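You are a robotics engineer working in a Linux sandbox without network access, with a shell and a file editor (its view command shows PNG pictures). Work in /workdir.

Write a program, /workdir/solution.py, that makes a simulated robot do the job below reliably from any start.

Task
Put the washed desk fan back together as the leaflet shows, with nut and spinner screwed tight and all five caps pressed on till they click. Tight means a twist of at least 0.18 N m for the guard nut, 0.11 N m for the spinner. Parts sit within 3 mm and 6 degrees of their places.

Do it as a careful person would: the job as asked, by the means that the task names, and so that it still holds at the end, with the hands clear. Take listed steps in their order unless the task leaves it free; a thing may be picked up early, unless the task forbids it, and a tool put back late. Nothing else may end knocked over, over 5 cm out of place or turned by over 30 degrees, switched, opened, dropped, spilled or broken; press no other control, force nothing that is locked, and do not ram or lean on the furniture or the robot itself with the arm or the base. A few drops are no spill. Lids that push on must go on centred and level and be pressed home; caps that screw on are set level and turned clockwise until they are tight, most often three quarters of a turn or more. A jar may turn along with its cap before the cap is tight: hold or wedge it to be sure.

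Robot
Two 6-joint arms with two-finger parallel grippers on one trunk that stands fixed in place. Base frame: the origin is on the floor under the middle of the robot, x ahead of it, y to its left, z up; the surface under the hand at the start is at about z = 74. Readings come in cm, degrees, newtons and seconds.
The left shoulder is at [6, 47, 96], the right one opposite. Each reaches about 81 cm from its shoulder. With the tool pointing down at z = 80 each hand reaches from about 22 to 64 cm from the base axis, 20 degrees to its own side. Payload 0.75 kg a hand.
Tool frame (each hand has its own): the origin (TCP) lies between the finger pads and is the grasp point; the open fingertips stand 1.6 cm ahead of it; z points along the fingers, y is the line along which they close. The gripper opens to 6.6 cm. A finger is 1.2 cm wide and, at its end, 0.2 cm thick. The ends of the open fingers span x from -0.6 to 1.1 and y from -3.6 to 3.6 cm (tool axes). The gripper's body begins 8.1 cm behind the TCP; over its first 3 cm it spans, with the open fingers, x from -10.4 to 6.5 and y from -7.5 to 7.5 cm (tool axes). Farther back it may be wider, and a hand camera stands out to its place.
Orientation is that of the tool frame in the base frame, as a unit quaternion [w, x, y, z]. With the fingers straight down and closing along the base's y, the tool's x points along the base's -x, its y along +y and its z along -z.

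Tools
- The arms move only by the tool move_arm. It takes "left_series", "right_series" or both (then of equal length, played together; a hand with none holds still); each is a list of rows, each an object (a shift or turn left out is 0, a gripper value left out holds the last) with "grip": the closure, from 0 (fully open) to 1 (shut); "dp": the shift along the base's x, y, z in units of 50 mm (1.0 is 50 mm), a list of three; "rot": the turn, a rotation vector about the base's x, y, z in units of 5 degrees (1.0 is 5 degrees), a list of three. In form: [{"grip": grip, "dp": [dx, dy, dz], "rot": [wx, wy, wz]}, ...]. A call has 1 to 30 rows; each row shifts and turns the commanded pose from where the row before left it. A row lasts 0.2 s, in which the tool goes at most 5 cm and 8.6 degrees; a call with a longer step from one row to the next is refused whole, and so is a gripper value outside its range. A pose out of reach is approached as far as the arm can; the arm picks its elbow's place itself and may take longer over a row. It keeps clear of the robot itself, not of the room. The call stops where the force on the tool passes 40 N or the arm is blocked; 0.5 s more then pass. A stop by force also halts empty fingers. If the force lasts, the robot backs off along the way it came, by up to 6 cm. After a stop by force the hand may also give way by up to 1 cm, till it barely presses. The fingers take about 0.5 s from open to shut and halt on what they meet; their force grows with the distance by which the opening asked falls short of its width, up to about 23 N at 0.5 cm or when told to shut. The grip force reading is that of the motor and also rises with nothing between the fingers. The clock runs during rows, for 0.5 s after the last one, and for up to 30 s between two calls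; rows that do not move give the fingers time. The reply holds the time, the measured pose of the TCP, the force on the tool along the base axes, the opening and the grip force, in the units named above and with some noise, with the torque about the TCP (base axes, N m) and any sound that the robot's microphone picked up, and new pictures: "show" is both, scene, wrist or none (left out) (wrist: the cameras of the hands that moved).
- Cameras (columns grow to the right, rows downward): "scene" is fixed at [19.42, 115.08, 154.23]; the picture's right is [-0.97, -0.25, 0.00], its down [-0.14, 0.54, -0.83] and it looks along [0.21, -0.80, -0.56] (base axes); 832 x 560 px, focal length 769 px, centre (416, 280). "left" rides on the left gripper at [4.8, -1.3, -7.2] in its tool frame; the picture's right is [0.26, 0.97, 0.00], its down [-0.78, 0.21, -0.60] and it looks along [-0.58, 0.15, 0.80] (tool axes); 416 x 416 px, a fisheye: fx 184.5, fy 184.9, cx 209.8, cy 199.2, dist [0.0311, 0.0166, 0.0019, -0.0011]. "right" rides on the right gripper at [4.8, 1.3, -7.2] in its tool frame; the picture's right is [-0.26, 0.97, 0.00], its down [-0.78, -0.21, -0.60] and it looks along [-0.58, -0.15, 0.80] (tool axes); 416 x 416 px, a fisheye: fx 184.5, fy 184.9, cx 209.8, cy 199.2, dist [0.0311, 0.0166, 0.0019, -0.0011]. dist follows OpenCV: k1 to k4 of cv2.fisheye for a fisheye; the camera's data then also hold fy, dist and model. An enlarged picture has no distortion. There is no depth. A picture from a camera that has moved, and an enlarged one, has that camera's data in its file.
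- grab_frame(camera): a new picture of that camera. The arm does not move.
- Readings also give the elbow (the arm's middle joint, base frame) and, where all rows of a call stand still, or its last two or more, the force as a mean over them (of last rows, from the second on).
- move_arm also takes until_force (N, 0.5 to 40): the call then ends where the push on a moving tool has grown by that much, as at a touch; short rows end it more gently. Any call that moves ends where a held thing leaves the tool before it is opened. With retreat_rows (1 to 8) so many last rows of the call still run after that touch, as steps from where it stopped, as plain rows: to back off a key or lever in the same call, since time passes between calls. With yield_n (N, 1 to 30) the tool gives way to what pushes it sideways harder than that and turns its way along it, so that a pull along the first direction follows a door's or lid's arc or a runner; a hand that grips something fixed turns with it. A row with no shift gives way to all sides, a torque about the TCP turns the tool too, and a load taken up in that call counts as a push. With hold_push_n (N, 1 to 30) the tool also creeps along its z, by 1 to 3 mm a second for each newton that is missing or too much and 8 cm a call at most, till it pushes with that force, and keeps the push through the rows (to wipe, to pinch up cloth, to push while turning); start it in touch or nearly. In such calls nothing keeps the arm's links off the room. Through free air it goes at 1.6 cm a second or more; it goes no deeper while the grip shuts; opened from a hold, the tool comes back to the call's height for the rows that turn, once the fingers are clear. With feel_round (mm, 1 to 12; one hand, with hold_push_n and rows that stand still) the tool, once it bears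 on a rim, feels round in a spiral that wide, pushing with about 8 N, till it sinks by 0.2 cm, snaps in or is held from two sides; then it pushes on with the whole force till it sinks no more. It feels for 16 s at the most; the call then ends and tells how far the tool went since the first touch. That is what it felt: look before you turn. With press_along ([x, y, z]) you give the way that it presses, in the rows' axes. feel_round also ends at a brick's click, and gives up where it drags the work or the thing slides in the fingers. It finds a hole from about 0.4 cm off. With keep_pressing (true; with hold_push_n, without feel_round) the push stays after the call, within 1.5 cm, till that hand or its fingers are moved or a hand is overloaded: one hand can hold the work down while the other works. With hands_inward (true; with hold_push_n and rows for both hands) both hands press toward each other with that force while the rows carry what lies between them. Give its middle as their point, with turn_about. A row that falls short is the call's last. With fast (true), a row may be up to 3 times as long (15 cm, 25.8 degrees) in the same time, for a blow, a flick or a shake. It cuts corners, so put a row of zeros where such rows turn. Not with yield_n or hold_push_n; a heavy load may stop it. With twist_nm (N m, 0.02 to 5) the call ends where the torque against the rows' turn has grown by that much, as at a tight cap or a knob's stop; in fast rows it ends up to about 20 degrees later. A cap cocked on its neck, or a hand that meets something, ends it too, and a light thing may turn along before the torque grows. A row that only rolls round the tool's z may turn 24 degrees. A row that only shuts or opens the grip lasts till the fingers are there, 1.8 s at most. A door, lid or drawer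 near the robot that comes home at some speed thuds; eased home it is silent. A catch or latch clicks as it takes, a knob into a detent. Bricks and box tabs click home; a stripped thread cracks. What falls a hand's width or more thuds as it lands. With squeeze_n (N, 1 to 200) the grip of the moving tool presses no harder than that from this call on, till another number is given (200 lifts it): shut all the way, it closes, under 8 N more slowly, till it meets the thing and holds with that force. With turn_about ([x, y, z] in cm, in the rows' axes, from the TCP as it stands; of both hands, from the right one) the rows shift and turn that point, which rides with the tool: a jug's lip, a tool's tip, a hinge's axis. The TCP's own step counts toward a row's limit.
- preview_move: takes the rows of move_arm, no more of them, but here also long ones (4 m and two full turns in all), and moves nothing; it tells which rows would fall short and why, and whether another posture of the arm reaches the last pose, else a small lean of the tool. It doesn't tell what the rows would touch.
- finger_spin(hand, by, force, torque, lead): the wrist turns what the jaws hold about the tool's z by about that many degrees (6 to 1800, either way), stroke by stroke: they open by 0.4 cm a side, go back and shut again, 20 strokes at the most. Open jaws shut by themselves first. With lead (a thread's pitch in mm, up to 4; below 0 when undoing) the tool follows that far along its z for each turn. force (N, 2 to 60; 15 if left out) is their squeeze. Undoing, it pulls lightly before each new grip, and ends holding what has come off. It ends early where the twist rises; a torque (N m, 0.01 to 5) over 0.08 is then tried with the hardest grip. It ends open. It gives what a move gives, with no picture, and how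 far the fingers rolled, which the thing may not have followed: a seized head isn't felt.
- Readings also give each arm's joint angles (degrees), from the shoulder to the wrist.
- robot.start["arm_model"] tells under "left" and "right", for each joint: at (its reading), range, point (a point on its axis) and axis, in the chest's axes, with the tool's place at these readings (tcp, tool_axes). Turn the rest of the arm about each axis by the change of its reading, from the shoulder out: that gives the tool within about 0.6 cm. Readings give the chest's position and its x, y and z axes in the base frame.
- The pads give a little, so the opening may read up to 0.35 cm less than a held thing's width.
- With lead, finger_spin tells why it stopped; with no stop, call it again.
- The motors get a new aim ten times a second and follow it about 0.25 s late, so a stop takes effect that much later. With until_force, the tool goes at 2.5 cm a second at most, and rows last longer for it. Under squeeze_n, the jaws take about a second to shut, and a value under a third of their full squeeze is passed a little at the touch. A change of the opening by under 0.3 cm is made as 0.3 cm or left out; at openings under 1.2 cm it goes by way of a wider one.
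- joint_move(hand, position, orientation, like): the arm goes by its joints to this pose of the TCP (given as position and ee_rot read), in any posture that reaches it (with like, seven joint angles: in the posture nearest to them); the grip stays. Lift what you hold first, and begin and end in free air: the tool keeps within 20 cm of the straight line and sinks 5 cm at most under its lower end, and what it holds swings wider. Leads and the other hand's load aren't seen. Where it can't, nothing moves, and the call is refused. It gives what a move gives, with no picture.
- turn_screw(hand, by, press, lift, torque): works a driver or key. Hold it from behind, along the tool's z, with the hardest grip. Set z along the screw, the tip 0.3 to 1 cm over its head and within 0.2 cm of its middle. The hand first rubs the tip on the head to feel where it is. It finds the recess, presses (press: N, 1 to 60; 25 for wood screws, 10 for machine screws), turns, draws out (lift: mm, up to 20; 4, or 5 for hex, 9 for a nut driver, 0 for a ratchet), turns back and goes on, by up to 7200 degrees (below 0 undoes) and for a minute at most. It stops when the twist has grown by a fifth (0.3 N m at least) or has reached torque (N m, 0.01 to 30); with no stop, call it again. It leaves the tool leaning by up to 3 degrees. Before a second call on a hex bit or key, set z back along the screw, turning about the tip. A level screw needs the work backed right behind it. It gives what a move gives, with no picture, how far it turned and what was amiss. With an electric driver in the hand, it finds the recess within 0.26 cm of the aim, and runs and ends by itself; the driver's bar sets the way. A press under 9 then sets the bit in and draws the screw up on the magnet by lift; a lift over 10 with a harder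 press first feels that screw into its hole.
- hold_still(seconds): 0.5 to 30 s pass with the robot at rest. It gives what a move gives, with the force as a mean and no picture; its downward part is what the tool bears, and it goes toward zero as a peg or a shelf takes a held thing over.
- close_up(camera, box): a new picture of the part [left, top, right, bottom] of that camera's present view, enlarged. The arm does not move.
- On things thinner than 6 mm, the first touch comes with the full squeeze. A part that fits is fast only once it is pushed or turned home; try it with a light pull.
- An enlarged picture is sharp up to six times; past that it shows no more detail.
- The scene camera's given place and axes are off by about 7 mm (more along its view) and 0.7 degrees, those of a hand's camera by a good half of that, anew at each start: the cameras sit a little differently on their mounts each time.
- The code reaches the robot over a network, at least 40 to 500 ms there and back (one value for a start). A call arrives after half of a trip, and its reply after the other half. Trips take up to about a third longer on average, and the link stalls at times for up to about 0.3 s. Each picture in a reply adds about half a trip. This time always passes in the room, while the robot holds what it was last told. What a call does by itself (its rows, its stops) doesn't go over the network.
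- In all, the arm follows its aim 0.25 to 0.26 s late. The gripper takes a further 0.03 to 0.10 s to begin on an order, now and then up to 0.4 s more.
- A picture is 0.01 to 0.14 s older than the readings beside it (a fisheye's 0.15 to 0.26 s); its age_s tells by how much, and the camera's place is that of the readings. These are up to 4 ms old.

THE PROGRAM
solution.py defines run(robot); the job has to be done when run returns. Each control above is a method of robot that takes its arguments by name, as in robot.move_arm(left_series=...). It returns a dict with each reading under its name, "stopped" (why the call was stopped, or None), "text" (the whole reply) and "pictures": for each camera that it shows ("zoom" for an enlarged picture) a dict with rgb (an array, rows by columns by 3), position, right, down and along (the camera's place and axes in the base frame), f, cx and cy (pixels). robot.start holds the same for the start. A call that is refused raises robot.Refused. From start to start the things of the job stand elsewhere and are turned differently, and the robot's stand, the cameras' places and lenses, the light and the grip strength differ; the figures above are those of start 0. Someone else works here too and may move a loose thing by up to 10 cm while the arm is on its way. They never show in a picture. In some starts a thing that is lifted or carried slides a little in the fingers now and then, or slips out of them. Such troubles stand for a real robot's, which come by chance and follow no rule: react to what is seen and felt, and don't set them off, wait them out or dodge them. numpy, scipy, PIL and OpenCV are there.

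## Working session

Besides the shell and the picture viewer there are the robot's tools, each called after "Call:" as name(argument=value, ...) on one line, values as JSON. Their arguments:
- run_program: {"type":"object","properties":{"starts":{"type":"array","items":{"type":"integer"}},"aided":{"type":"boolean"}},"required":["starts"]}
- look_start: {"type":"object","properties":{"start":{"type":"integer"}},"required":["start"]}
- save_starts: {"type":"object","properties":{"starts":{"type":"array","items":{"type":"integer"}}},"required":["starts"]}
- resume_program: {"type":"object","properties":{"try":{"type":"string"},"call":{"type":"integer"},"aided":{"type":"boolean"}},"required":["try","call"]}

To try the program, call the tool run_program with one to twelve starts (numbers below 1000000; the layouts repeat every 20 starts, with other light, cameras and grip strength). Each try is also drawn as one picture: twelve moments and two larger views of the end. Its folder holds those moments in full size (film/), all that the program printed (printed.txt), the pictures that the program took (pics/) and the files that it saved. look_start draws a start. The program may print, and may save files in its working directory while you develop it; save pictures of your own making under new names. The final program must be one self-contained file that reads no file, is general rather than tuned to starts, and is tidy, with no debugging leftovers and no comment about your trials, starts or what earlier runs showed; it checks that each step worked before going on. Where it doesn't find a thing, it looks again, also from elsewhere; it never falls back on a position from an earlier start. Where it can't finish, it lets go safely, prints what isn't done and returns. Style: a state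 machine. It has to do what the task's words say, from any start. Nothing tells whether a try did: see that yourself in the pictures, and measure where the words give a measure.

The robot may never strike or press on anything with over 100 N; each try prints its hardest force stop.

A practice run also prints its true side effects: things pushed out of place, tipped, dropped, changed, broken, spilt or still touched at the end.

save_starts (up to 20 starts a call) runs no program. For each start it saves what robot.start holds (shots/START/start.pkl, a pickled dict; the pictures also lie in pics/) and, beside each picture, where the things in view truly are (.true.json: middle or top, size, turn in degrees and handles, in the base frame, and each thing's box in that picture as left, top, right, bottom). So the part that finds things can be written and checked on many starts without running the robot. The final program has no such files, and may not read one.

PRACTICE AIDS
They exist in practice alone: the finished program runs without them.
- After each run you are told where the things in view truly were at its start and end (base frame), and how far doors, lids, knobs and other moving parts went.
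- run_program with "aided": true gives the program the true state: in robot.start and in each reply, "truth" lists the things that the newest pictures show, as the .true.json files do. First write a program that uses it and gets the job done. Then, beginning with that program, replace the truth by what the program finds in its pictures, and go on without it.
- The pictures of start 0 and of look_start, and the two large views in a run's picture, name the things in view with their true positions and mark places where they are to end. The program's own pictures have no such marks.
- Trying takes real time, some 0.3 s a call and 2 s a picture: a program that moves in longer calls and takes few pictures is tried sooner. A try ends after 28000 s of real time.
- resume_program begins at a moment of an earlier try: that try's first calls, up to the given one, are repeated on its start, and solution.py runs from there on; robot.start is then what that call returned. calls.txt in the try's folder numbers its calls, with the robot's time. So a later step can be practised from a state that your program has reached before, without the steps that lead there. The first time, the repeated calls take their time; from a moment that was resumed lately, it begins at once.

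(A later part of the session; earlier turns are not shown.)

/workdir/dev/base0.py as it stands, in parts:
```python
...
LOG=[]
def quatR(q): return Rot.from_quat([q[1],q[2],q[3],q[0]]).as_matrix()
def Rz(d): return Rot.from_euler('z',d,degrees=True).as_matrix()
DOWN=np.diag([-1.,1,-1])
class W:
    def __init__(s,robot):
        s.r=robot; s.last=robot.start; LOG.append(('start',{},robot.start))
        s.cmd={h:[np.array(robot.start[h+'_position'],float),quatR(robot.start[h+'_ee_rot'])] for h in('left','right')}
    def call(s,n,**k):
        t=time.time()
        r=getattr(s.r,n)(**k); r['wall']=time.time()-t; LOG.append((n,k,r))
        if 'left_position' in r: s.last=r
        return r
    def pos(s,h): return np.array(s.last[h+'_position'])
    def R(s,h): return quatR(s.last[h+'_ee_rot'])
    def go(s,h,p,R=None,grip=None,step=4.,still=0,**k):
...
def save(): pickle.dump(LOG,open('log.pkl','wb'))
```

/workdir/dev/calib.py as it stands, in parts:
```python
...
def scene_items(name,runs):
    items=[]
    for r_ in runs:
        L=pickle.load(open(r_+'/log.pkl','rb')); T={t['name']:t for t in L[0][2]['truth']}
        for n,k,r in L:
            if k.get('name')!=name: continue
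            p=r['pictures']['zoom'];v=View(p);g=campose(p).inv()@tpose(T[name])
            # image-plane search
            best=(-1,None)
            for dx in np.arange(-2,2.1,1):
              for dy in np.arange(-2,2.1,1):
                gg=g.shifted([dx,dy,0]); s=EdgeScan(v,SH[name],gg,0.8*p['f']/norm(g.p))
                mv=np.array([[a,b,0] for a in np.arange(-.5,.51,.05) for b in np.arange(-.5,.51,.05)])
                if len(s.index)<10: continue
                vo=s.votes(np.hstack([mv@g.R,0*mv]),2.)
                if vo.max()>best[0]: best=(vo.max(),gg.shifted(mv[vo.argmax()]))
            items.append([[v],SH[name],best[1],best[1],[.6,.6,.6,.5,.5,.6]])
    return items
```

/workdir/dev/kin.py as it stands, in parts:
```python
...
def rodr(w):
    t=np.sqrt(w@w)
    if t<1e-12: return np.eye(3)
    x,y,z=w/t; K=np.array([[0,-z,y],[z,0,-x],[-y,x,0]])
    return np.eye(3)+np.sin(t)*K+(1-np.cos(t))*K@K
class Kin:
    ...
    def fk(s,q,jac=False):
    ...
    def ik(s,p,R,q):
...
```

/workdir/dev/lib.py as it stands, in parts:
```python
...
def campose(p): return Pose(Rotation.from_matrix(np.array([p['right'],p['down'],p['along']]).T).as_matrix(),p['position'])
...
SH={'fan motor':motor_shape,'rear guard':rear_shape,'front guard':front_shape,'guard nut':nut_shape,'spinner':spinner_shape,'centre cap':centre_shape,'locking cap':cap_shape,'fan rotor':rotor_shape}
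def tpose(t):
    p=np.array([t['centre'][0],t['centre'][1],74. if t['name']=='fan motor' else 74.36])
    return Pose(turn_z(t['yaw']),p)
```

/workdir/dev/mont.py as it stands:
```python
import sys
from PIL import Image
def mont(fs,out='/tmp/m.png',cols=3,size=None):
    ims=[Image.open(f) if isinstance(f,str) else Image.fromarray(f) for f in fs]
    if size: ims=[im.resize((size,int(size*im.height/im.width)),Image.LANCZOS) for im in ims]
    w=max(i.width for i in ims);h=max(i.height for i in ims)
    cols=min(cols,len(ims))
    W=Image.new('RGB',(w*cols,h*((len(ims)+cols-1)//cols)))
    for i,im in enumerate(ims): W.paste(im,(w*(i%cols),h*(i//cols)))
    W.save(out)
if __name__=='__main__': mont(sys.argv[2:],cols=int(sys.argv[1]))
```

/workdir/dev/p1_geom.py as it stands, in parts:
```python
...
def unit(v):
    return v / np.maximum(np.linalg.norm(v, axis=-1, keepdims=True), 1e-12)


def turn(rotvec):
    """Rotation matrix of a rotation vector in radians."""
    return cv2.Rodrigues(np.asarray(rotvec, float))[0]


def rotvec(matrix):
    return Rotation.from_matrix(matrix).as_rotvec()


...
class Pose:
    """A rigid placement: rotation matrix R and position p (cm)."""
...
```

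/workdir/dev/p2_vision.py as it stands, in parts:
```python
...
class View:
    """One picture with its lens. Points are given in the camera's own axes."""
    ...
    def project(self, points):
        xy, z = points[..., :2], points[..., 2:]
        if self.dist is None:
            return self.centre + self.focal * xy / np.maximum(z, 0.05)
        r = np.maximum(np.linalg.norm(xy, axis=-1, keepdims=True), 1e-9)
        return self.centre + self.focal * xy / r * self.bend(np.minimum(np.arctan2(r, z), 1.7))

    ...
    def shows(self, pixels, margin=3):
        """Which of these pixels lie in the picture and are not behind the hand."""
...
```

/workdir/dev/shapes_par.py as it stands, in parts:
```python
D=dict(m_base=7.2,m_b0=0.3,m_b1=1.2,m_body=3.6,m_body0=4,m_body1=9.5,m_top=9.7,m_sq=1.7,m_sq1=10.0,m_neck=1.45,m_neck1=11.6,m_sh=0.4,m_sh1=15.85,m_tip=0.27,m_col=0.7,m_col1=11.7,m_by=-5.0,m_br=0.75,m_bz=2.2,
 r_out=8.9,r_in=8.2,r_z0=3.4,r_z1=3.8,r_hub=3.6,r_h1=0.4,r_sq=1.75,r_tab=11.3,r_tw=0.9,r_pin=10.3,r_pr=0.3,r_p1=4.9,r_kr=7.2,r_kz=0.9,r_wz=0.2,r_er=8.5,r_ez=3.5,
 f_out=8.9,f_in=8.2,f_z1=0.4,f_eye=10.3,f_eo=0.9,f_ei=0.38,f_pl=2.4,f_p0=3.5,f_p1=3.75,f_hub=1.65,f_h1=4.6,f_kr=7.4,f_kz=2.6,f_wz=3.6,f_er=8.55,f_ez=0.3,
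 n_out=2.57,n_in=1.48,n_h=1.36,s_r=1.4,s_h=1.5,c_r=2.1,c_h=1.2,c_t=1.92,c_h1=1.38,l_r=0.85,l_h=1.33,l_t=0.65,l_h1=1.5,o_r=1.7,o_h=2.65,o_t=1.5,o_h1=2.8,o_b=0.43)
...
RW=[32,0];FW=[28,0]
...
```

View /tmp/m.png

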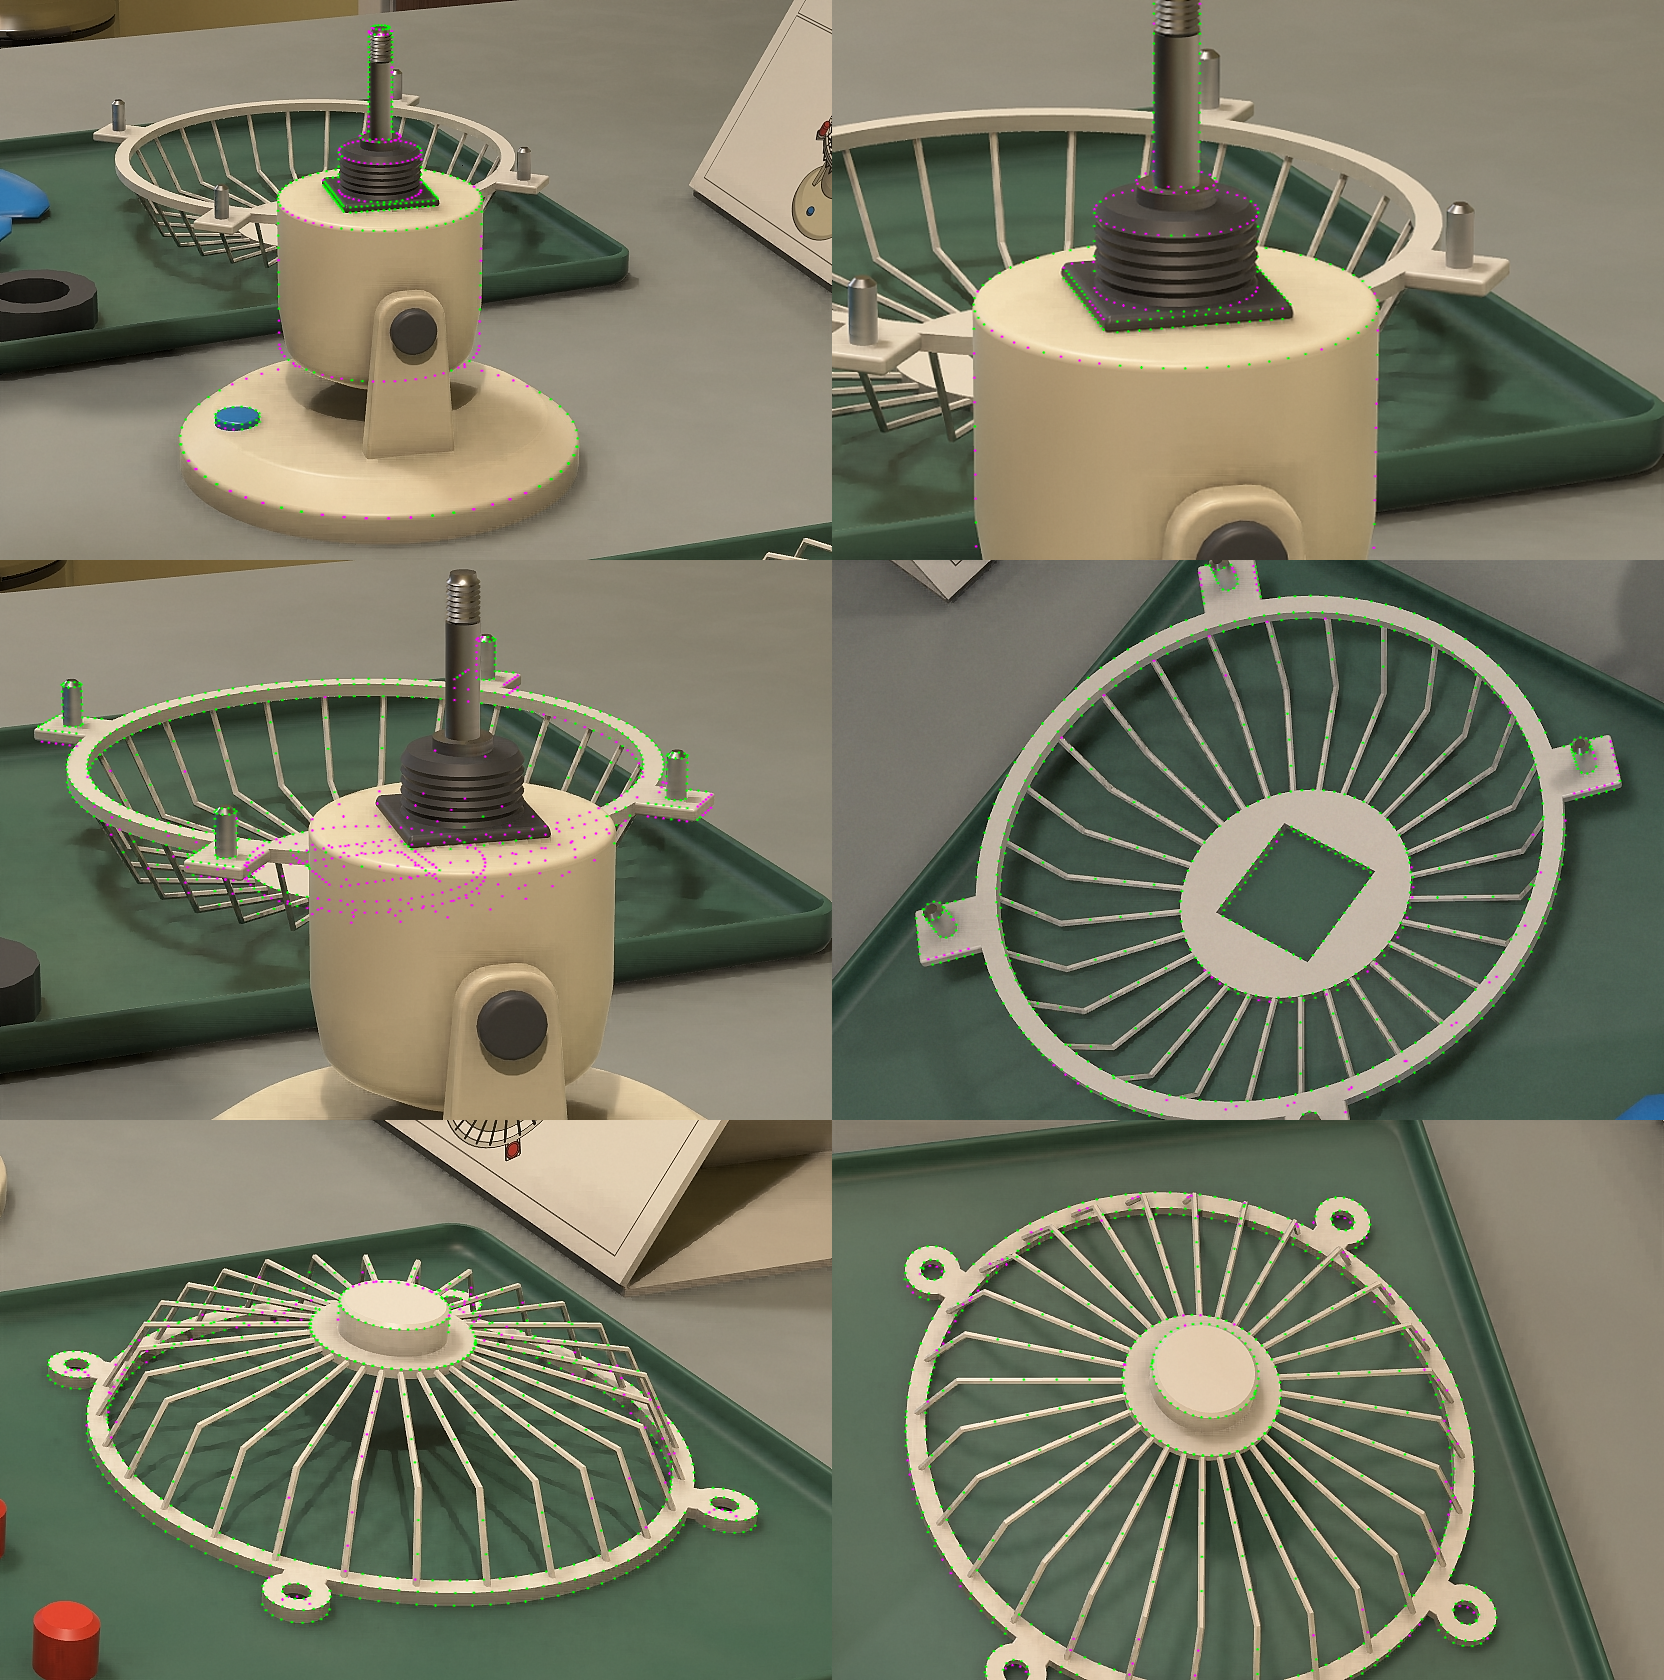

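```bash
cd /workdir && cat >> dev/shapes_par.py <<'EOF'
D.update(m_b0=0.1,m_b1=0.85,m_body=3.59,m_body0=6.5,m_body1=9.87,m_top=10,m_sq=1.69,m_sq1=10.2,m_neck=1.445,m_neck1=11.55,m_sh=0.4,m_sh1=15.85,m_tip=0.29,m_col=0.7,m_col1=12.1,m_by=-5.2,m_br=0.8,m_bz=2.08,
 r_in=8.3,r_z0=3.2,r_z1=3.6,r_hub=3.6,r_h1=0.35,r_sq=1.78,r_tab=10.68,r_tw=0.87,r_pin=9.8,r_pr=0.3,r_p1=4.86,r_kr=7.21,r_kz=0.756,r_wz=0.276,r_er=8.587,r_ez=3.455,
 f_in=8.3,f_z1=0.4,f_eye=9.8,f_eo=0.9,f_ei=0.385,f_pl=2.4,f_p0=3.4,f_p1=3.7,f_hub=1.6,f_h1=4.58,f_kr=7.39,f_kz=2.753,f_wz=3.59,f_er=8.7,f_ez=0.384)
RW[:]=[28,0]
EOF
cat > /tmp/d.py <<'EOF'
exec(open('/workdir/dev/lib.py').read())
import glob
from base0 import quatR
class Multi:
    def __init__(s,parts): s.parts=parts
    def __call__(s,eye): s.eye=eye; return s
    def edges(s):
        out=[]
        for sh,T in s.parts:
            P,a,o,l,v=sh(T.inv()(s.eye)).edges(); out.append((T(P),a@T.R.T,o@T.R.T,l,v))
        return tuple(np.concatenate(x) for x in zip(*out))
def coarse(v,shape,g,rs,ts,blur):
    P,a,o,l,s=shape(g.inv().p).edges(); P=P[s&(l!=WIRE)][::3];o=o[s&(l!=WIRE)][::3]
    u=v.project(g(P));k=v.shows(u,10)&(u[:,1]<200);P=P[k];o=o[k];u=u[k]
    n=unit(v.project(g(P+.01*o))-u)
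    im=np.log(v.rgb+20); gx=cv2.Sobel(im,-1,1,0);gy=cv2.Sobel(im,-1,0,1)
    A=(gx*gx-gy*gy).sum(2);B=2*(gx*gy).sum(2);M=np.hypot(A,B);w=1/(M+1.)
    A=cv2.GaussianBlur(A*w,(0,0),blur);B=cv2.GaussianBlur(B*w,(0,0),blur)
    c2=n[:,0]**2-n[:,1]**2;s2=2*n[:,0]*n[:,1];rng=np.random.default_rng(0);best=(-1e9,None)
    for i in range(1200):
        b=g if i<700 else best[1];sc=1 if i<700 else .25
        gg=b@Pose(turn(rng.normal(size=3)*np.radians(rs)*sc),rng.normal(size=3)*ts*sc)
        u=np.clip(np.rint(v.project(gg(P))),0,415).astype(int)
        x=(A[u[:,1],u[:,0]]*c2+B[u[:,1],u[:,0]]*s2).sum()
        if x>best[0]:best=(x,gg)
    return best[1]
res=[]
for r_ in sorted(glob.glob('runs/005_*'))[int(sys.argv[1])::3]:
    L=pickle.load(open(r_+'/log.pkl','rb')); corr={'left':Pose(),'right':Pose()}
    for i,(n,k,r) in enumerate(L):
        if k.get('show')!='wrist': continue
        h=list(r['pictures'])[0];p=r['pictures'][h];v=View(p)
        tool=Pose(quatR(r[h+'_ee_rot']),r[h+'_position'])
        v.hidden[(cv2.dilate((cv2.blur(v.rgb.max(2),(3,3))<32).astype(np.uint8),np.ones((7,7)))>0)&(np.arange(416)>140)[:,None]]=1
        sh=Multi([(SH[t['name']],tool.inv()@tpose(t)) for t in r['truth'] if t['name'] in SH])
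        g0=campose(p).inv()@tool; best=None
        for g in (lambda:g0@corr[h],lambda:coarse(v,sh,g0@corr[h],1.,.3,2),lambda:coarse(v,sh,g0,2.5,.5,3)):
            f=Fit([v],sh,g(),[.4,.4,.4,.7,.7,.7]); f=Fit([v],sh,f.pose,[.2,.2,.2,.7,.7,.7])
            if best is None or f.share>best.share: best=f
            if best.share>.62: break
        if best.share>.55: corr[h]=g0.inv()@best.pose
        E=(g0.inv()@best.pose).inv()
        res.append((r_,i,h,best.share,tool,E,tool@best.pose.inv()))
        if len(res)%2: print(r_[-3:],h[0],f'{best.share:.2f}',tool.p.round(),'tool dp',E.p,'rot',np.degrees(rotvec(E.R)).round(1),'world dp',tool.R@E.p,np.degrees(tool.R@rotvec(E.R)).round(1))
pickle.dump([(a,b,c,d_,(e.R,e.p),(f.R,f.p),(g.R,g.p)) for a,b,c,d_,e,f,g in res],open(f'/tmp/err{sys.argv[1]}.pkl','wb'))
EOF
export OMP_NUM_THREADS=1 OPENBLAS_NUM_THREADS=1; time (python3 /tmp/d.py 0 > /tmp/o0 & python3 /tmp/d.py 1 > /tmp/o1; python3 /tmp/d.py 2 > /tmp/o2; wait); cat /tmp/o[012]
```

```text
rt0 l 0.66 [45. 15. 95.] tool dp [-0.36  0.05 -0.2 ] rot [-2.4  0.7  3.3] world dp [ 0.31 -0.19  0.18] [ 2.2 -0.9 -3.4]
rt0 l 0.71 [48. 13. 95.] tool dp [-0.26 -0.06 -0.  ] rot [-1.5  2.   3.9] world dp [ 0.04 -0.26  0.07] [ 2.7 -1.6 -3.4]
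rt0 l 0.76 [48. 12. 95.] tool dp [-0.17 -0.32  0.08] rot [-0.8  1.8  4.8] world dp [-0.18 -0.32  0.03] [ 3.1 -2.  -3.6]
rt0 l 0.82 [57. 33. 86.] tool dp [-0.28 -0.32 -0.27] rot [-1.7 -0.8  4.7] world dp [ 0.27 -0.26  0.33] [ 2.9 -0.1 -4.2]
rt0 l 0.88 [57. 33. 86.] tool dp [-0.2  -0.52 -0.13] rot [-0.8  0.5  5.4] world dp [-0.04 -0.53  0.22] [ 3.3 -0.5 -4.4]
rt0 l 0.59 [42. 26. 85.] tool dp [-0.26  0.04 -0.2 ] rot [-2.   0.4  4.6] world dp [ 0.25 -0.09  0.2 ] [ 2.  -0.7 -4.6]
rt0 l 0.62 [42. 26. 84.] tool dp [-0.24 -0.19 -0.  ] rot [-0.8  1.7  5.1] world dp [-0.04 -0.3   0.06] [ 2.4 -1.  -4.8]
rt0 l 0.59 [42. 26. 84.] tool dp [-0.22 -0.64  0.06] rot [0.7 1.  5.7] world dp [-0.35 -0.58  0.09] [ 2.4 -1.5 -5.2]
rt0 l 0.70 [40. 39. 84.] tool dp [-0.26 -0.39 -0.28] rot [-1.5 -0.8  5. ] world dp [ 0.29 -0.33  0.34] [ 2.8 -0.  -4.4]
rt0 l 0.70 [40. 38. 83.] tool dp [-0.25 -0.57 -0.17] rot [0.1 0.6 5.9] world dp [-0.01 -0.59  0.28] [ 2.8 -0.2 -5.2]
rt0 r 0.41 [ 51. -18.  86.] tool dp [ 1.39 -0.27 -0.25] rot [ 5.4 -0.4  2.9] world dp [-1.02 -0.98  0.24] [-4.3 -3.2 -2.9]
rt0 r 0.80 [ 54. -16.  86.] tool dp [ 0.28  1.01 -0.35] rot [ 4. -4. -5.] world dp [-0.42  0.99  0.27] [-4.8 -4.3  3.9]
rt0 r 0.69 [ 55. -14.  86.] tool dp [ 0.34  2.   -0.56] rot [ 1.2 -3.  -7.6] world dp [-1.06  1.8   0.28] [-4.4 -4.2  5.6]
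rt0 r 0.55 [ 41. -10.  83.] tool dp [0.09 0.46 0.3 ] rot [ 4.5  2.5 -6.4] world dp [-0.46  0.09 -0.29] [-3.6 -5.2  5.2]
rt0 r 0.41 [ 41. -10.  82.] tool dp [ 0.22  1.56 -0.01] rot [ 1.7 -1.3 -8.2] world dp [-1.28  0.91 -0.07] [-2.7 -4.9  6.4]
rt0 r 0.55 [ 35. -12.  83.] tool dp [-0.08  0.36 -0.09] rot [ 5.5 -0.7 -5.6] world dp [-0.23  0.29  0.1 ] [-2.9 -4.8  5.6]
rt0 r 0.71 [ 34. -12.  81.] tool dp [ 0.28  1.24 -0.24] rot [ 1.8 -3.  -7.1] world dp [-0.77  1.03  0.17] [-2.2 -4.1  6.4]
rt0 r 0.58 [ 35. -12.  83.] tool dp [ 0.71  2.34 -0.46] rot [-2.1 -1.4 -7.7] world dp [-1.94  1.56  0.  ] [-1.6 -2.8  7.4]
rt0 r 0.59 [ 37. -24.  82.] tool dp [0.28 0.51 0.1 ] rot [ 3.   2.  -7.5] world dp [-0.57 -0.01 -0.15] [-3.6 -3.7  6.6]
rt0 r 0.62 [ 37. -24.  83.] tool dp [ 0.2   1.56 -0.1 ] rot [ 0.4 -0.8 -8.7] world dp [-1.12  1.11  0.01] [-3.1 -3.5  7.4]
t12 l 0.59 [38.  7. 95.] tool dp [ 0.34  0.14 -0.97] rot [ 2.   0.7 -4.1] world dp [-0.08  0.34  0.98] [-0.6  2.   4.1]
t12 l 0.74 [41.  3. 95.] tool dp [ 0.21 -0.03 -1.06] rot [ 1.9 -0.4 -4.7] world dp [-0.08  0.46  0.97] [-0.7  3.   4. ]
t12 l 0.81 [43.  0. 95.] tool dp [ 0.09  0.16 -1.02] rot [ 1.3  0.  -5.3] world dp [-0.02  0.66  0.8 ] [-1.1  3.9  3.7]
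t12 l 0.85 [49. 26. 87.] tool dp [ 0.1   0.01 -0.52] rot [ 0.2  1.5 -5.2] world dp [-0.22 -0.    0.48] [-1.5  1.4  5. ]
t12 l 0.78 [49. 26. 86.] tool dp [ 0.04  0.08 -0.48] rot [ 0.8  1.  -5.6] world dp [-0.2   0.19  0.4 ] [-2.5  2.4  4.5]
t12 l 0.37 [35. 19. 85.] tool dp [ 0.22 -0.04 -0.67] rot [ 1.4  0.1 -4.6] world dp [-0.18  0.13  0.67] [-0.9  1.1  4.6]
t12 l 0.60 [34. 19. 85.] tool dp [ 0.07 -0.06 -0.62] rot [ 1.5 -0.6 -5. ] world dp [-0.1   0.21  0.59] [-1.2  2.5  4.5]
t12 l 0.46 [34. 19. 84.] tool dp [-0.4  -0.02 -0.55] rot [ 1.4 -1.5 -5. ] world dp [ 0.   -0.02  0.67] [-3.   3.   3.3]
t12 l 0.63 [32. 31. 85.] tool dp [ 0.07  0.01 -0.44] rot [-0.1  1.2 -5.4] world dp [-0.18  0.01  0.41] [-1.3  1.2  5.3]
t12 l 0.47 [32. 31. 84.] tool dp [-0.01 -0.13 -0.48] rot [ 0.9  0.8 -5.4] world dp [-0.26  0.01  0.43] [-2.5  2.5  4.3]
t12 r 0.80 [ 51. -25.  86.] tool dp [-0.1  -0.35  0.4 ] rot [-2.8 -1.2 -0.5] world dp [ 0.25 -0.26 -0.4 ] [3.1 0.2 0.5]
t12 r 0.83 [ 51. -25.  87.] tool dp [-0.03 -0.52  0.52] rot [-2.4  0.5  0.3] world dp [ 0.13 -0.53 -0.49] [2.4 0.4 0.3]
t12 r 0.74 [ 51. -25.  87.] tool dp [-0.   -0.86  0.51] rot [-1.3  0.2  1.6] world dp [ 0.39 -0.82 -0.43] [ 2.   0.4 -0.5]
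t12 r 0.62 [ 38. -17.  83.] tool dp [-0.23 -0.56  0.27] rot [-0.4 -2.4  1. ] world dp [ 0.61  0.12 -0.23] [ 2.4 -0.  -1. ]
t12 r 0.48 [ 38. -17.  83.] tool dp [-0.2  -0.86  0.34] rot [ 0.1 -1.3  1.8] world dp [ 0.84 -0.38 -0.21] [ 1.4 -0.4 -1.7]
t12 r 0.61 [ 32. -18.  83.] tool dp [-0.16 -0.15  0.34] rot [-2.4 -1.   0.8] world dp [ 0.22  0.02 -0.34] [ 2.3  1.2 -0.8]
t12 r 0.60 [ 32. -18.  82.] tool dp [ 0.05 -0.4   0.44] rot [-1.6  0.4  1.4] world dp [ 0.19 -0.36 -0.44] [ 1.6  1.  -1. ]
t12 r 0.51 [ 32. -18.  82.] tool dp [-0.09 -0.71  0.28] rot [-0.6 -0.9  3.7] world dp [ 0.65 -0.36 -0.2 ] [ 2.4  1.  -2.8]
t12 r 0.63 [ 31. -31.  82.] tool dp [-0.3  -0.7   0.31] rot [ 0.3 -2.6  1. ] world dp [ 0.73  0.2  -0.32] [ 2.4 -0.7 -1.3]
t12 r 0.51 [ 31. -30.  83.] tool dp [-0.18 -1.04  0.23] rot [ 0.6 -1.4  1.3] world dp [ 0.94 -0.49 -0.17] [ 1.  -0.9 -1.5]
rt8 l 0.64 [38.  8. 97.] tool dp [-0.24 -0.85 -0.4 ] rot [ 0.8 -0.7 -1.7] world dp [-0.5  -0.73  0.41] [-1.1  0.2  1.7]
rt8 l 0.63 [42.  4. 95.] tool dp [-0.34 -0.73 -0.36] rot [-0.2 -1.  -1.9] world dp [-0.67 -0.35  0.45] [-1.   0.1  2. ]
rt8 l 0.83 [43.  2. 95.] tool dp [-0.34 -0.6  -0.48] rot [-0.6 -0.7 -2.1] world dp [-0.54 -0.21  0.61] [-0.8  0.4  2.1]
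rt8 l 0.82 [51. 25. 86.] tool dp [ 0.01 -0.83 -0.4 ] rot [ 0.7 -0.2 -2. ] world dp [-0.06 -0.84  0.38] [-1.1 -0.3  1.8]
rt8 l 0.79 [51. 25. 86.] tool dp [-0.18 -0.71 -0.46] rot [-0.1 -1.  -2.3] world dp [-0.37 -0.59  0.5 ] [-1.3 -0.4  2.1]
rt8 l 0.58 [36. 18. 85.] tool dp [ 0.05 -0.76  0.15] rot [ 0.6 -3.  -2. ] world dp [-0.56 -0.52 -0.13] [-2.5 -1.7  2. ]
rt8 l 0.62 [36. 19. 84.] tool dp [-0.28 -0.65 -0.27] rot [-0.8 -0.9 -2.4] world dp [-0.56 -0.38  0.35] [-0.7 -0.4  2.5]
rt8 l 0.47 [36. 19. 84.] tool dp [ 0.07 -0.29 -0.33] rot [-1.7 -0.1 -2.3] world dp [-0.36  0.09  0.24] [ 0.  -0.2  2.8]
rt8 l 0.64 [35. 31. 85.] tool dp [ 0.07 -0.95 -0.34] rot [ 0.5 -0.4 -2.6] world dp [-0.14 -0.95  0.32] [-1.1 -0.4  2.4]
rt8 l 0.65 [35. 31. 84.] tool dp [-0.21 -0.45 -0.48] rot [-0.3 -0.6 -2.4] world dp [-0.27 -0.35  0.53] [-1.1 -0.   2.3]
rt8 r 0.78 [ 51. -23.  87.] tool dp [-0.63  0.16 -0.48] rot [ 1.1 -0.   2.1] world dp [0.49 0.42 0.49] [-0.9 -0.5 -2.1]
rt8 r 0.82 [ 51. -23.  86.] tool dp [-0.56  0.22 -0.44] rot [ 0.8 -0.5  1.9] world dp [0.44 0.21 0.56] [-0.4 -0.4 -2.1]
rt8 r 0.73 [ 51. -23.  87.] tool dp [-0.53  0.29 -0.34] rot [ 0.5 -0.5  1.8] world dp [0.19 0.32 0.59] [ 0.7 -0.4 -1.8]
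rt8 r 0.57 [ 37. -17.  84.] tool dp [-0.56  0.   -0.4 ] rot [0.1 0.2 1.7] world dp [0.13 0.43 0.53] [-0.1  0.4 -1.6]
rt8 r 0.59 [ 37. -17.  83.] tool dp [-0.55  0.23 -0.35] rot [0.2 0.  1.3] world dp [0.06 0.38 0.57] [ 0.3  0.3 -1.2]
rt8 r 0.60 [ 30. -18.  83.] tool dp [-0.62  0.05 -0.65] rot [0.3 0.3 1.8] world dp [0.38 0.5  0.65] [-0.4 -0.  -1.8]
rt8 r 0.70 [ 30. -18.  82.] tool dp [-0.6   0.12 -0.64] rot [-0.2 -0.2  1.6] world dp [0.35 0.25 0.77] [ 0.7  0.  -1.5]
rt8 r 0.55 [ 30. -18.  82.] tool dp [-0.52  0.22 -0.44] rot [-0.3 -0.   1.9] world dp [-0.01  0.31  0.64] [ 0.8  0.9 -1.5]
rt8 r 0.58 [ 31. -31.  82.] tool dp [-0.44  0.03 -0.48] rot [-0.3 -0.   1.6] world dp [0.1  0.32 0.56] [-0.1  0.6 -1.5]
rt8 r 0.59 [ 32. -31.  84.] tool dp [-0.52  0.18 -0.39] rot [-0.5 -0.3  1.6] world dp [0.07 0.34 0.58] [ 0.9  0.7 -1.3]
real	3m22.410s
user	4m27.099s
sys	0m26.026s
```

```bash
cd /workdir && cat > /tmp/e.py <<'EOF'
exec(open('/workdir/dev/lib.py').read())
from kin import *
from scipy.optimize import least_squares
for i in range(3):
  res=pickle.load(open(f'/tmp/err{i}.pkl','rb'));L=pickle.load(open(res[0][0]+'/log.pkl','rb'))
  for h in('left','right'):
    K=Kin(L[0][2],h);data=[]
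    for r_,j,hh,sh,tool,E,cam in res:
        if hh!=h or sh<.56: continue
        r=L[j][2];q=np.radians(np.array(r[h+'_joint angles'])[K.idx]);data.append((q,Pose(*E)))
    def f(x,full=True):
        o=[]
        M=Pose(turn(np.radians(x[9:12])),x[6:9])
        for q,E in data:
            p,R,J=K.fk(q,True);dq=x[:6].copy();dq[1:3]+=x[12:14]*(-J[2,1:3]/50-.6)
            p2,R2=K.fk(q+np.radians(dq))
            e=(Pose(R,p)@E).inv()@Pose(R2,p2+x[14:17])@M
            o.append(np.r_[e.p/.05,np.degrees(rotvec(e.R))/.25])
        return np.r_[np.ravel(o),x/sig] if full else np.array(o)
    for sig in (np.r_[[4]*6,[.3]*3,[.3]*3,[.001]*5],np.r_[[4]*6,[.3]*3,[.3]*3,1,1,3,3,3]):
        x=least_squares(f,np.zeros(17),loss='soft_l1').x
        print(res[0][0][-3:],h,len(data),'dq',x[:6],'mount',x[6:12],'sag',x[12:14],x[14:],'res',np.median(abs(f(x,False)),0)*1.5*np.r_[[.05]*3,[.25]*3])
EOF
python3 /tmp/e.py
```

```text
rt0 left 19 dq [ 0.96  0.29 -0.29 -2.56  0.21 -2.23] mount [-0.25 -0.02 -0.26 -0.04  0.32  0.01] sag [-0. -0.] [ 0. -0.  0.] res [0.03 0.06 0.04 0.12 0.19 0.15]
rt0 left 19 dq [ 0.82  0.07  0.05 -2.5   0.15 -2.39] mount [-0.19 -0.01 -0.17 -0.03  0.25  0.01] sag [0.04 0.08] [ 0.11 -0.19  0.11] res [0.03 0.04 0.04 0.12 0.19 0.15]
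rt0 right 11 dq [ 2.51  0.35 -0.07 -6.15 -1.24  0.02] mount [ 0.45  0.13 -0.26  0.72  0.14 -0.  ] sag [-0. -0.] [-0.  0. -0.] res [0.04 0.06 0.07 0.26 0.18 0.45]
rt0 right 11 dq [ 2.18  0.4  -0.07 -6.17 -1.28 -0.27] mount [ 0.45  0.11 -0.34  0.6   0.09 -0.  ] sag [ 0.04 -0.42] [-0.16  0.25 -0.03] res [0.02 0.05 0.07 0.23 0.15 0.48]
t12 left 10 dq [-0.89 -0.15 -0.55  1.76  1.25  3.13] mount [ 0.16 -0.22 -0.39  0.21  0.22 -0.01] sag [-0. -0.] [ 0. -0. -0.] res [0.06 0.11 0.18 0.3  0.12 0.24]
t12 left 10 dq [-0.66 -0.5  -0.08  1.66  1.6   3.41] mount [ 0.19 -0.17 -0.53  0.23  0.03 -0.01] sag [-0.6   0.43] [ 0.39 -0.16 -0.34] res [0.01 0.09 0.05 0.2  0.17 0.2 ]
t12 right 14 dq [-0.97 -0.25  0.14  3.04 -0.52 -2.28] mount [ 0.04 -0.41  0.5  -0.09 -0.3  -0.01] sag [0. 0.] [-0. -0.  0.] res [0.06 0.12 0.04 0.22 0.14 0.21]
t12 right 14 dq [-0.79 -0.03 -0.66  3.   -0.42 -2.05] mount [-0.08 -0.39  0.42 -0.08 -0.01 -0.01] sag [ 0.48 -0.47] [-0.34 -0.4  -0.2 ] res [0.03 0.02 0.05 0.11 0.15 0.16]
rt8 left 15 dq [ 0.   -0.4   0.56  0.86 -1.17  1.54] mount [-0.03 -0.58 -0.31 -0.32  0.18 -0.01] sag [0. 0.] [-0.  0.  0.] res [0.06 0.05 0.05 0.28 0.22 0.14]
rt8 left 15 dq [-0.11 -0.05  0.41  0.82 -1.33  1.46] mount [-0.01 -0.6  -0.17 -0.24  0.23 -0.01] sag [-0.31  0.6 ] [-0.16  0.01  0.23] res [0.05 0.06 0.06 0.26 0.27 0.13]
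rt8 right 17 dq [ 0.23  0.4  -0.61 -0.73  0.47  2.48] mount [-0.42  0.12 -0.52 -0.03 -0.24  0.01] sag [-0. -0.] [ 0.  0. -0.] res [0.06 0.06 0.05 0.32 0.2  0.13]
rt8 right 17 dq [ 0.22 -0.41  0.   -0.73  0.48  2.47] mount [-0.39  0.13 -0.7  -0.04 -0.23  0.01] sag [ 0.6  -0.66] [ 0.31  0.22 -0.33] res [0.04 0.04 0.03 0.33 0.2  0.13]
```

```bash
cd /workdir
cat dev/base0.py dev/kin.py > solution.py; cat >> solution.py <<'EOF'
def lean(az,p): return Rz(az)@Rot.from_euler('y',-p,degrees=True).as_matrix()@DOWN
SH={'left':np.array([6,47,96.]),'right':np.array([6,-47,96.])}
def run(robot):
    w=W(robot)
    rng=np.random.default_rng(int(robot.start['left_position'][0]*100))
    try:
        pic=robot.start['pictures']['scene']
        def z(n,P,rad):
            c=np.array([pic['right'],pic['down'],pic['along']])@(P-pic['position'])
            u=c[:2]/c[2]*pic['f']+[416,280]; s=rad/c[2]*pic['f']
            w.call('close_up',camera='scene',box=[u[0]-s,max(0,u[1]-s),u[0]+s,min(559,u[1]+s)]); LOG[-1][1]['name']=n
        w.go('left',[22,25,104])
        if pic['position'][2]<120:
          for a in (-15,75):
            w.go('right',[48,-28,96],lean(a,0)); z('f',w.pos('right')+[0,0,7],10.5)
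        H=('left','right');K={h:Kin(robot.start,h) for h in H}
        for D,zz,p,da in ((42,84,25,10),(56,97,25,0),(50,98,5,0),(62,98,38,0)):
            q={}
            for h in H:
                az=(-15 if h=='left' else 15)
                P=SH[h]+Rz(az)@[D,0,zz-96];w.go(h,P,lean(az+da,p));q[h]=K[h].ik(P,lean(az+da,p),K[h].at)
            cur={h:np.zeros(6) for h in H}
            for i in range(50):
                ser={}
                for h in H:
                    new=rng.uniform(-1,1,6)*[1.5,2.5,1.8,1.8,1.8,1.8]
                    cur[h]=np.where(rng.random(6)<.25,cur[h],new)
                    P,R=K[h].fk(q[h]+np.radians(cur[h]));p0,R0=w.cmd[h];n=3
                    ser[h+'_series']=[{'dp':list((P-p0)/5/n),'rot':list(Rot.from_matrix(R@R0.T).as_rotvec(degrees=True)/5/n)}]*n
                    w.cmd[h]=[P,R]
                r=w.call('move_arm',**ser)
                if r['stopped']: print(r['stopped']); return
                if i%10==0: w.call('hold_still',seconds=1.5)
    finally: save()
EOF
```

```text
(no output)
```

Call:
run_program(starts=[4,13], aided=true)

```text
start 4: the program ran to its end; ended at 298 s after 233 calls; force stops 0; side effects: none; picture: runs/007_start4/film.png
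truly, at the start (base frame, cm): fan motor middle [48.4, 6.6, 82.0], turned -93.0 degrees; rear guard middle [56.2, 29.2, 76.9], turned -87.0 degrees; fan rotor middle [38.9, 34.2, 75.8], turned -87.0 degrees; front guard middle [55.0, -20.0, 76.7], turned -86.0 degrees; guard nut middle [41.5, 22.0, 75.1], turned -87.0 degrees; spinner middle [40.5, -14.6, 75.2], turned -86.0 degrees; centre cap middle [34.1, -16.1, 75.1], turned -86.0 degrees; locking cap middle [41.1, -22.6, 75.1], turned -86.0 degrees; locking cap middle [41.5, -28.6, 75.1], turned -86.0 degrees; locking cap middle [35.1, -23.0, 75.1], turned -86.0 degrees; locking cap middle [35.6, -29.0, 75.1], turned -86.0 degrees; rotor tray middle [48.6, 31.3, 74.7], turned -87.0 degrees; guard tray middle [47.6, -22.6, 74.7], turned -86.0 degrees
truly, at the end (base frame, cm): fan motor middle [48.4, 6.6, 82.0], turned -93.0 degrees; rear guard middle [56.2, 29.2, 76.9], turned -87.0 degrees; fan rotor middle [38.9, 34.2, 75.8], turned -87.0 degrees; front guard middle [55.0, -20.0, 76.7], turned -86.0 degrees; guard nut middle [41.5, 22.0, 75.1], turned -87.0 degrees; spinner middle [40.5, -14.6, 75.2], turned -86.0 degrees; centre cap middle [34.1, -16.1, 75.1], turned -86.0 degrees; locking cap middle [41.1, -22.6, 75.1], turned -86.0 degrees; locking cap middle [41.5, -28.6, 75.1], turned -86.0 degrees; locking cap middle [35.1, -23.0, 75.1], turned -86.0 degrees; locking cap middle [35.6, -29.0, 75.1], turned -86.0 degrees; rotor tray middle [48.6, 31.3, 74.7], turned -87.0 degrees; orange cloth middle [71.3, -52.0, 76.6], its own corners [[78.7, -55.7, 74.3], [70.4, -47.3, 74.3], [61.6, -46.5, 74.3], [71.2, -64.4, 74.3]], 28% lying open; guard tray middle [47.6, -22.6, 74.7], turned -86.0 degrees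; desk fan leaflet middle [82.0, 3.1, 87.3], turned -82.0 degrees

start 13: the program ran to its end; ended at 356 s after 229 calls; force stops 0; side effects: none; picture: runs/007_start13/film.png
truly, at the start (base frame, cm): fan motor middle [54.0, 0.2, 82.0], turned -72.0 degrees; rear guard middle [61.2, 23.3, 76.9], turned -93.0 degrees; fan rotor middle [44.5, 29.9, 75.8], turned -93.0 degrees; front guard middle [62.3, -22.9, 76.7], turned -90.0 degrees; guard nut middle [45.9, 17.5, 75.1], turned -93.0 degrees; spinner middle [48.2, -16.5, 75.2], turned -90.0 degrees; centre cap middle [41.7, -17.6, 75.1], turned -90.0 degrees; locking cap middle [48.3, -24.5, 75.1], turned -90.0 degrees; locking cap middle [48.3, -30.5, 75.1], turned -90.0 degrees; locking cap middle [42.3, -24.6, 75.1], turned -90.0 degrees; locking cap middle [42.3, -30.6, 75.1], turned -90.0 degrees
truly, at the end (base frame, cm): fan motor middle [54.0, 0.2, 82.0], turned -72.0 degrees; rear guard middle [61.2, 23.3, 76.9], turned -93.0 degrees; fan rotor middle [44.5, 29.9, 75.8], turned -93.0 degrees; front guard middle [62.3, -22.9, 76.7], turned -90.0 degrees; guard nut middle [45.9, 17.5, 75.1], turned -93.0 degrees; spinner middle [48.2, -16.5, 75.2], turned -90.0 degrees; centre cap middle [41.7, -17.6, 75.1], turned -90.0 degrees; locking cap middle [48.3, -24.5, 75.1], turned -90.0 degrees; locking cap middle [48.3, -30.5, 75.1], turned -90.0 degrees; locking cap middle [42.3, -24.6, 75.1], turned -90.0 degrees; locking cap middle [42.3, -30.6, 75.1], turned -90.0 degrees; guard tray middle [54.8, -25.0, 74.7], turned -90.0 degrees; rotor tray middle [53.9, 26.1, 74.7], turned -93.0 degrees; orange cloth middle [76.3, -57.0, 76.6], its own corners [[83.7, -60.7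, 74.3], [75.4, -52.3, 74.3], [66.6, -51.5, 74.3], [76.2, -69.4, 74.3]], 28% lying open; desk fan leaflet middle [87.8, -0.6, 87.3], turned -91.0 degrees
```

```bash
cd /workdir && cat > /tmp/f.py <<'EOF'
exec(open('/workdir/dev/lib.py').read())
from kin import *
from base0 import quatR
for run in ('runs/007_start4','runs/007_start13'):
  L=pickle.load(open(run+'/log.pkl','rb'));st=L[0][2]
  if run[-1]=='4':
    Z=[r['pictures']['zoom']['rgb'] for n,k,r in L if n=='close_up']
    print([(r['pictures']['zoom']['f'],campose(r['pictures']['zoom']).inv()([48,-28,96]),View(r['pictures']['zoom']).project(campose(r['pictures']['zoom']).inv()([48,-28,96.]))) for n,k,r in L if n=='close_up'])
    mont(Z,cols=2)
  for h in('left','right'):
    K=Kin(st,h);p=np.array(st[h+'_position']);R=quatR(st[h+'_ee_rot']);q=K.at
    C=[];M=[];Er=[];drift=[]
    for n,k,r in L[1:]:
        if n=='hold_still': drift.append(np.array(r[h+'_position'])-last)
        if n!='move_arm' or h+'_series' not in k: continue
        for row in k[h+'_series']:
            p=p+5*np.array(row['dp']); R=rodr(np.radians(5*np.array(row.get('rot',[0,0,0.]))))@R
        q=K.ik(p,R,q);last=np.array(r[h+'_position'])
        qr=np.array(r[h+'_joint angles'])[K.idx]
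        if len(k)==2: C.append(np.degrees(q));M.append(qr);Er.append(K.fk(np.radians(qr))[0]-r[h+'_position'])
    C=np.array(C).reshape(4,50,6);M=np.array(M).reshape(4,50,6);Er=np.array(Er).reshape(4,50,3)
    print(run,h,'fk err',Er.mean(1).ravel(),Er.std(1).mean(0),'drift',np.abs(drift).mean(0),np.abs(drift).max(0))
    for c,m in zip(C,M):
        e=(m-c)[1:];dm=np.diff(m,axis=0);dc=np.diff(c,axis=0);s=''
        for j in range(6):
            up=e[dm[:,j]>.25,j];dn=e[dm[:,j]<-.25,j];z=dm[abs(dc[:,j])<.02,j]
            s+=f'| {(up.mean()+dn.mean())/2:5.2f}±{(dn.mean()-up.mean())/2:4.2f} n{(up.std()+dn.std())/2:.2f} z{z.std():.2f}'
        print(c.mean(0).round()[1:3],s)
EOF
python3 /tmp/f.py
```

```text
[(2409.4, array([10.1 , -0.6 , 92.66]), array([413.54, 457.78])), (2417.5, array([10.1 , -0.6 , 92.66]), array([416.12, 459.63]))]
runs/007_start4 left fk err [-0.01  0.01 -0.   -0.    0.02 -0.01 -0.01  0.01  0.   -0.01  0.01 -0.01] [0.02 0.03 0.03] drift [0.03 0.01 0.05] [0.1  0.04 0.19]
[ 14. 122.] | -0.29±0.13 n0.10 z0.11| -0.38±0.69 n0.11 z0.07|  0.77±0.31 n0.14 z0.15|  1.58±-0.11 n0.41 z0.69| -0.18±0.07 n0.21 z0.20| -1.96±-0.16 n0.44 z0.73
[25. 76.] | -0.27±0.07 n0.09 z0.04|  0.40±0.92 n0.11 z0.14|  0.83±0.37 n0.27 z0.13|  0.84±0.20 n0.19 z0.19| -0.34±0.16 n0.28 z0.27| -0.81±0.12 n0.24 z0.15
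[26. 69.] | -0.07±0.11 n0.07 z0.07|  0.37±0.87 n0.17 z0.25|  0.49±0.28 n0.36 z0.17|  0.52±0.18 n0.13 z0.14| -0.21±0.16 n0.26 z0.37| -0.14±0.18 n0.21 z0.19
[31. 70.] |  0.05±0.10 n0.09 z0.05|  0.69±0.91 n0.16 z0.04|  0.76±0.27 n0.25 z0.19|  0.60±0.13 n0.27 z0.24| -0.37±0.09 n0.25 z0.28| -0.50±0.04 n0.28 z0.37
runs/007_start4 right fk err [ 0.    0.   -0.01 -0.    0.02 -0.02 -0.    0.01 -0.    0.    0.01 -0.01] [0.02 0.03 0.03] drift [0.02 0.01 0.03] [0.04 0.04 0.08]
[ 13. 122.] | -0.48±0.12 n0.10 z0.08| -0.29±0.62 n0.13 z0.10|  0.22±0.32 n0.14 z0.12|  2.50±-0.01 n0.43 z0.55|  1.14±0.18 n0.21 z0.21| -2.60±-0.06 n0.52 z0.59
[25. 76.] | -0.23±0.12 n0.13 z0.06|  0.72±0.85 n0.15 z0.21| -0.42±0.21 n0.27 z0.29|  1.14±0.20 n0.19 z0.21|  0.71±0.13 n0.26 z0.19| -0.77±0.10 n0.26 z0.38
[26. 69.] | -0.23±0.12 n0.09 z0.08|  1.03±0.80 n0.16 z0.17| -0.94±0.29 n0.30 z0.21|  0.97±0.16 n0.16 z0.10|  0.81±0.15 n0.25 z0.19| -0.33±0.17 n0.19 z0.25
[30. 70.] | -0.10±0.11 n0.10 z0.07|  1.19±0.93 n0.15 z0.12| -0.83±0.25 n0.32 z0.32|  1.40±0.09 n0.27 z0.25|  0.80±0.09 n0.32 z0.30| -1.14±0.02 n0.30 z0.24
runs/007_start13 left fk err [-0.    0.    0.    0.    0.01  0.   -0.    0.01 -0.01 -0.    0.01 -0.01] [0.02 0.03 0.03] drift [0.04 0.02 0.09] [0.12 0.11 0.18]
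[ 14. 123.] | -0.68±0.08 n0.12 z0.09| -0.70±0.64 n0.13 z0.10|  0.88±0.38 n0.15 z0.15|  3.39±-0.04 n0.52 z0.61| -0.02±0.15 n0.24 z0.23| -3.70±-0.27 n0.54 z0.76
[25. 76.] | -0.53±0.05 n0.07 z0.03|  0.27±0.89 n0.20 z0.11|  0.61±0.35 n0.28 z0.14|  1.53±0.15 n0.19 z0.20|  0.26±0.09 n0.22 z0.22| -1.36±0.06 n0.21 z0.26
[26. 69.] | -0.64±0.12 n0.10 z0.07|  0.21±0.83 n0.15 z0.14|  0.25±0.32 n0.23 z0.15|  1.15±0.16 n0.15 z0.09|  0.46±0.15 n0.19 z0.32| -0.79±0.12 n0.16 z0.15
[30. 70.] | -0.73±0.07 n0.11 z0.08|  0.53±0.93 n0.26 z0.15|  0.11±0.32 n0.34 z0.25|  2.35±0.15 n0.23 z0.24|  0.55±-0.02 n0.26 z0.29| -2.24±0.05 n0.26 z0.32
runs/007_start13 right fk err [ 0.02  0.01 -0.    0.01  0.02 -0.    0.01  0.02 -0.01  0.01  0.03  0.01] [0.02 0.03 0.03] drift [0.03 0.02 0.04] [0.12 0.07 0.15]
[ 14. 123.] | -0.53±0.10 n0.13 z0.11| -0.14±0.68 n0.11 z0.12|  0.27±0.35 n0.15 z0.11|  2.73±-0.07 n0.40 z0.74|  1.12±0.15 n0.20 z0.24| -2.90±-0.20 n0.51 z0.76
[25. 76.] | -0.32±0.14 n0.09 z0.09|  0.75±0.83 n0.17 z0.16|  0.17±0.30 n0.29 z0.11|  1.35±0.14 n0.18 z0.18|  0.36±0.14 n0.27 z0.29| -0.98±0.10 n0.17 z0.23
[26. 69.] | -0.26±0.12 n0.10 z0.04|  0.78±0.85 n0.19 z0.14|  0.21±0.32 n0.29 z0.30|  0.95±0.17 n0.15 z0.17|  0.23±0.09 n0.24 z0.27| -0.38±0.18 n0.18 z0.15
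[30. 70.] | -0.35±0.12 n0.08 z0.05|  0.70±0.92 n0.22 z0.07|  0.52±0.32 n0.31 z0.20|  1.74±0.06 n0.29 z0.29|  0.17±0.18 n0.26 z0.39| -1.53±0.00 n0.24 z0.28
```

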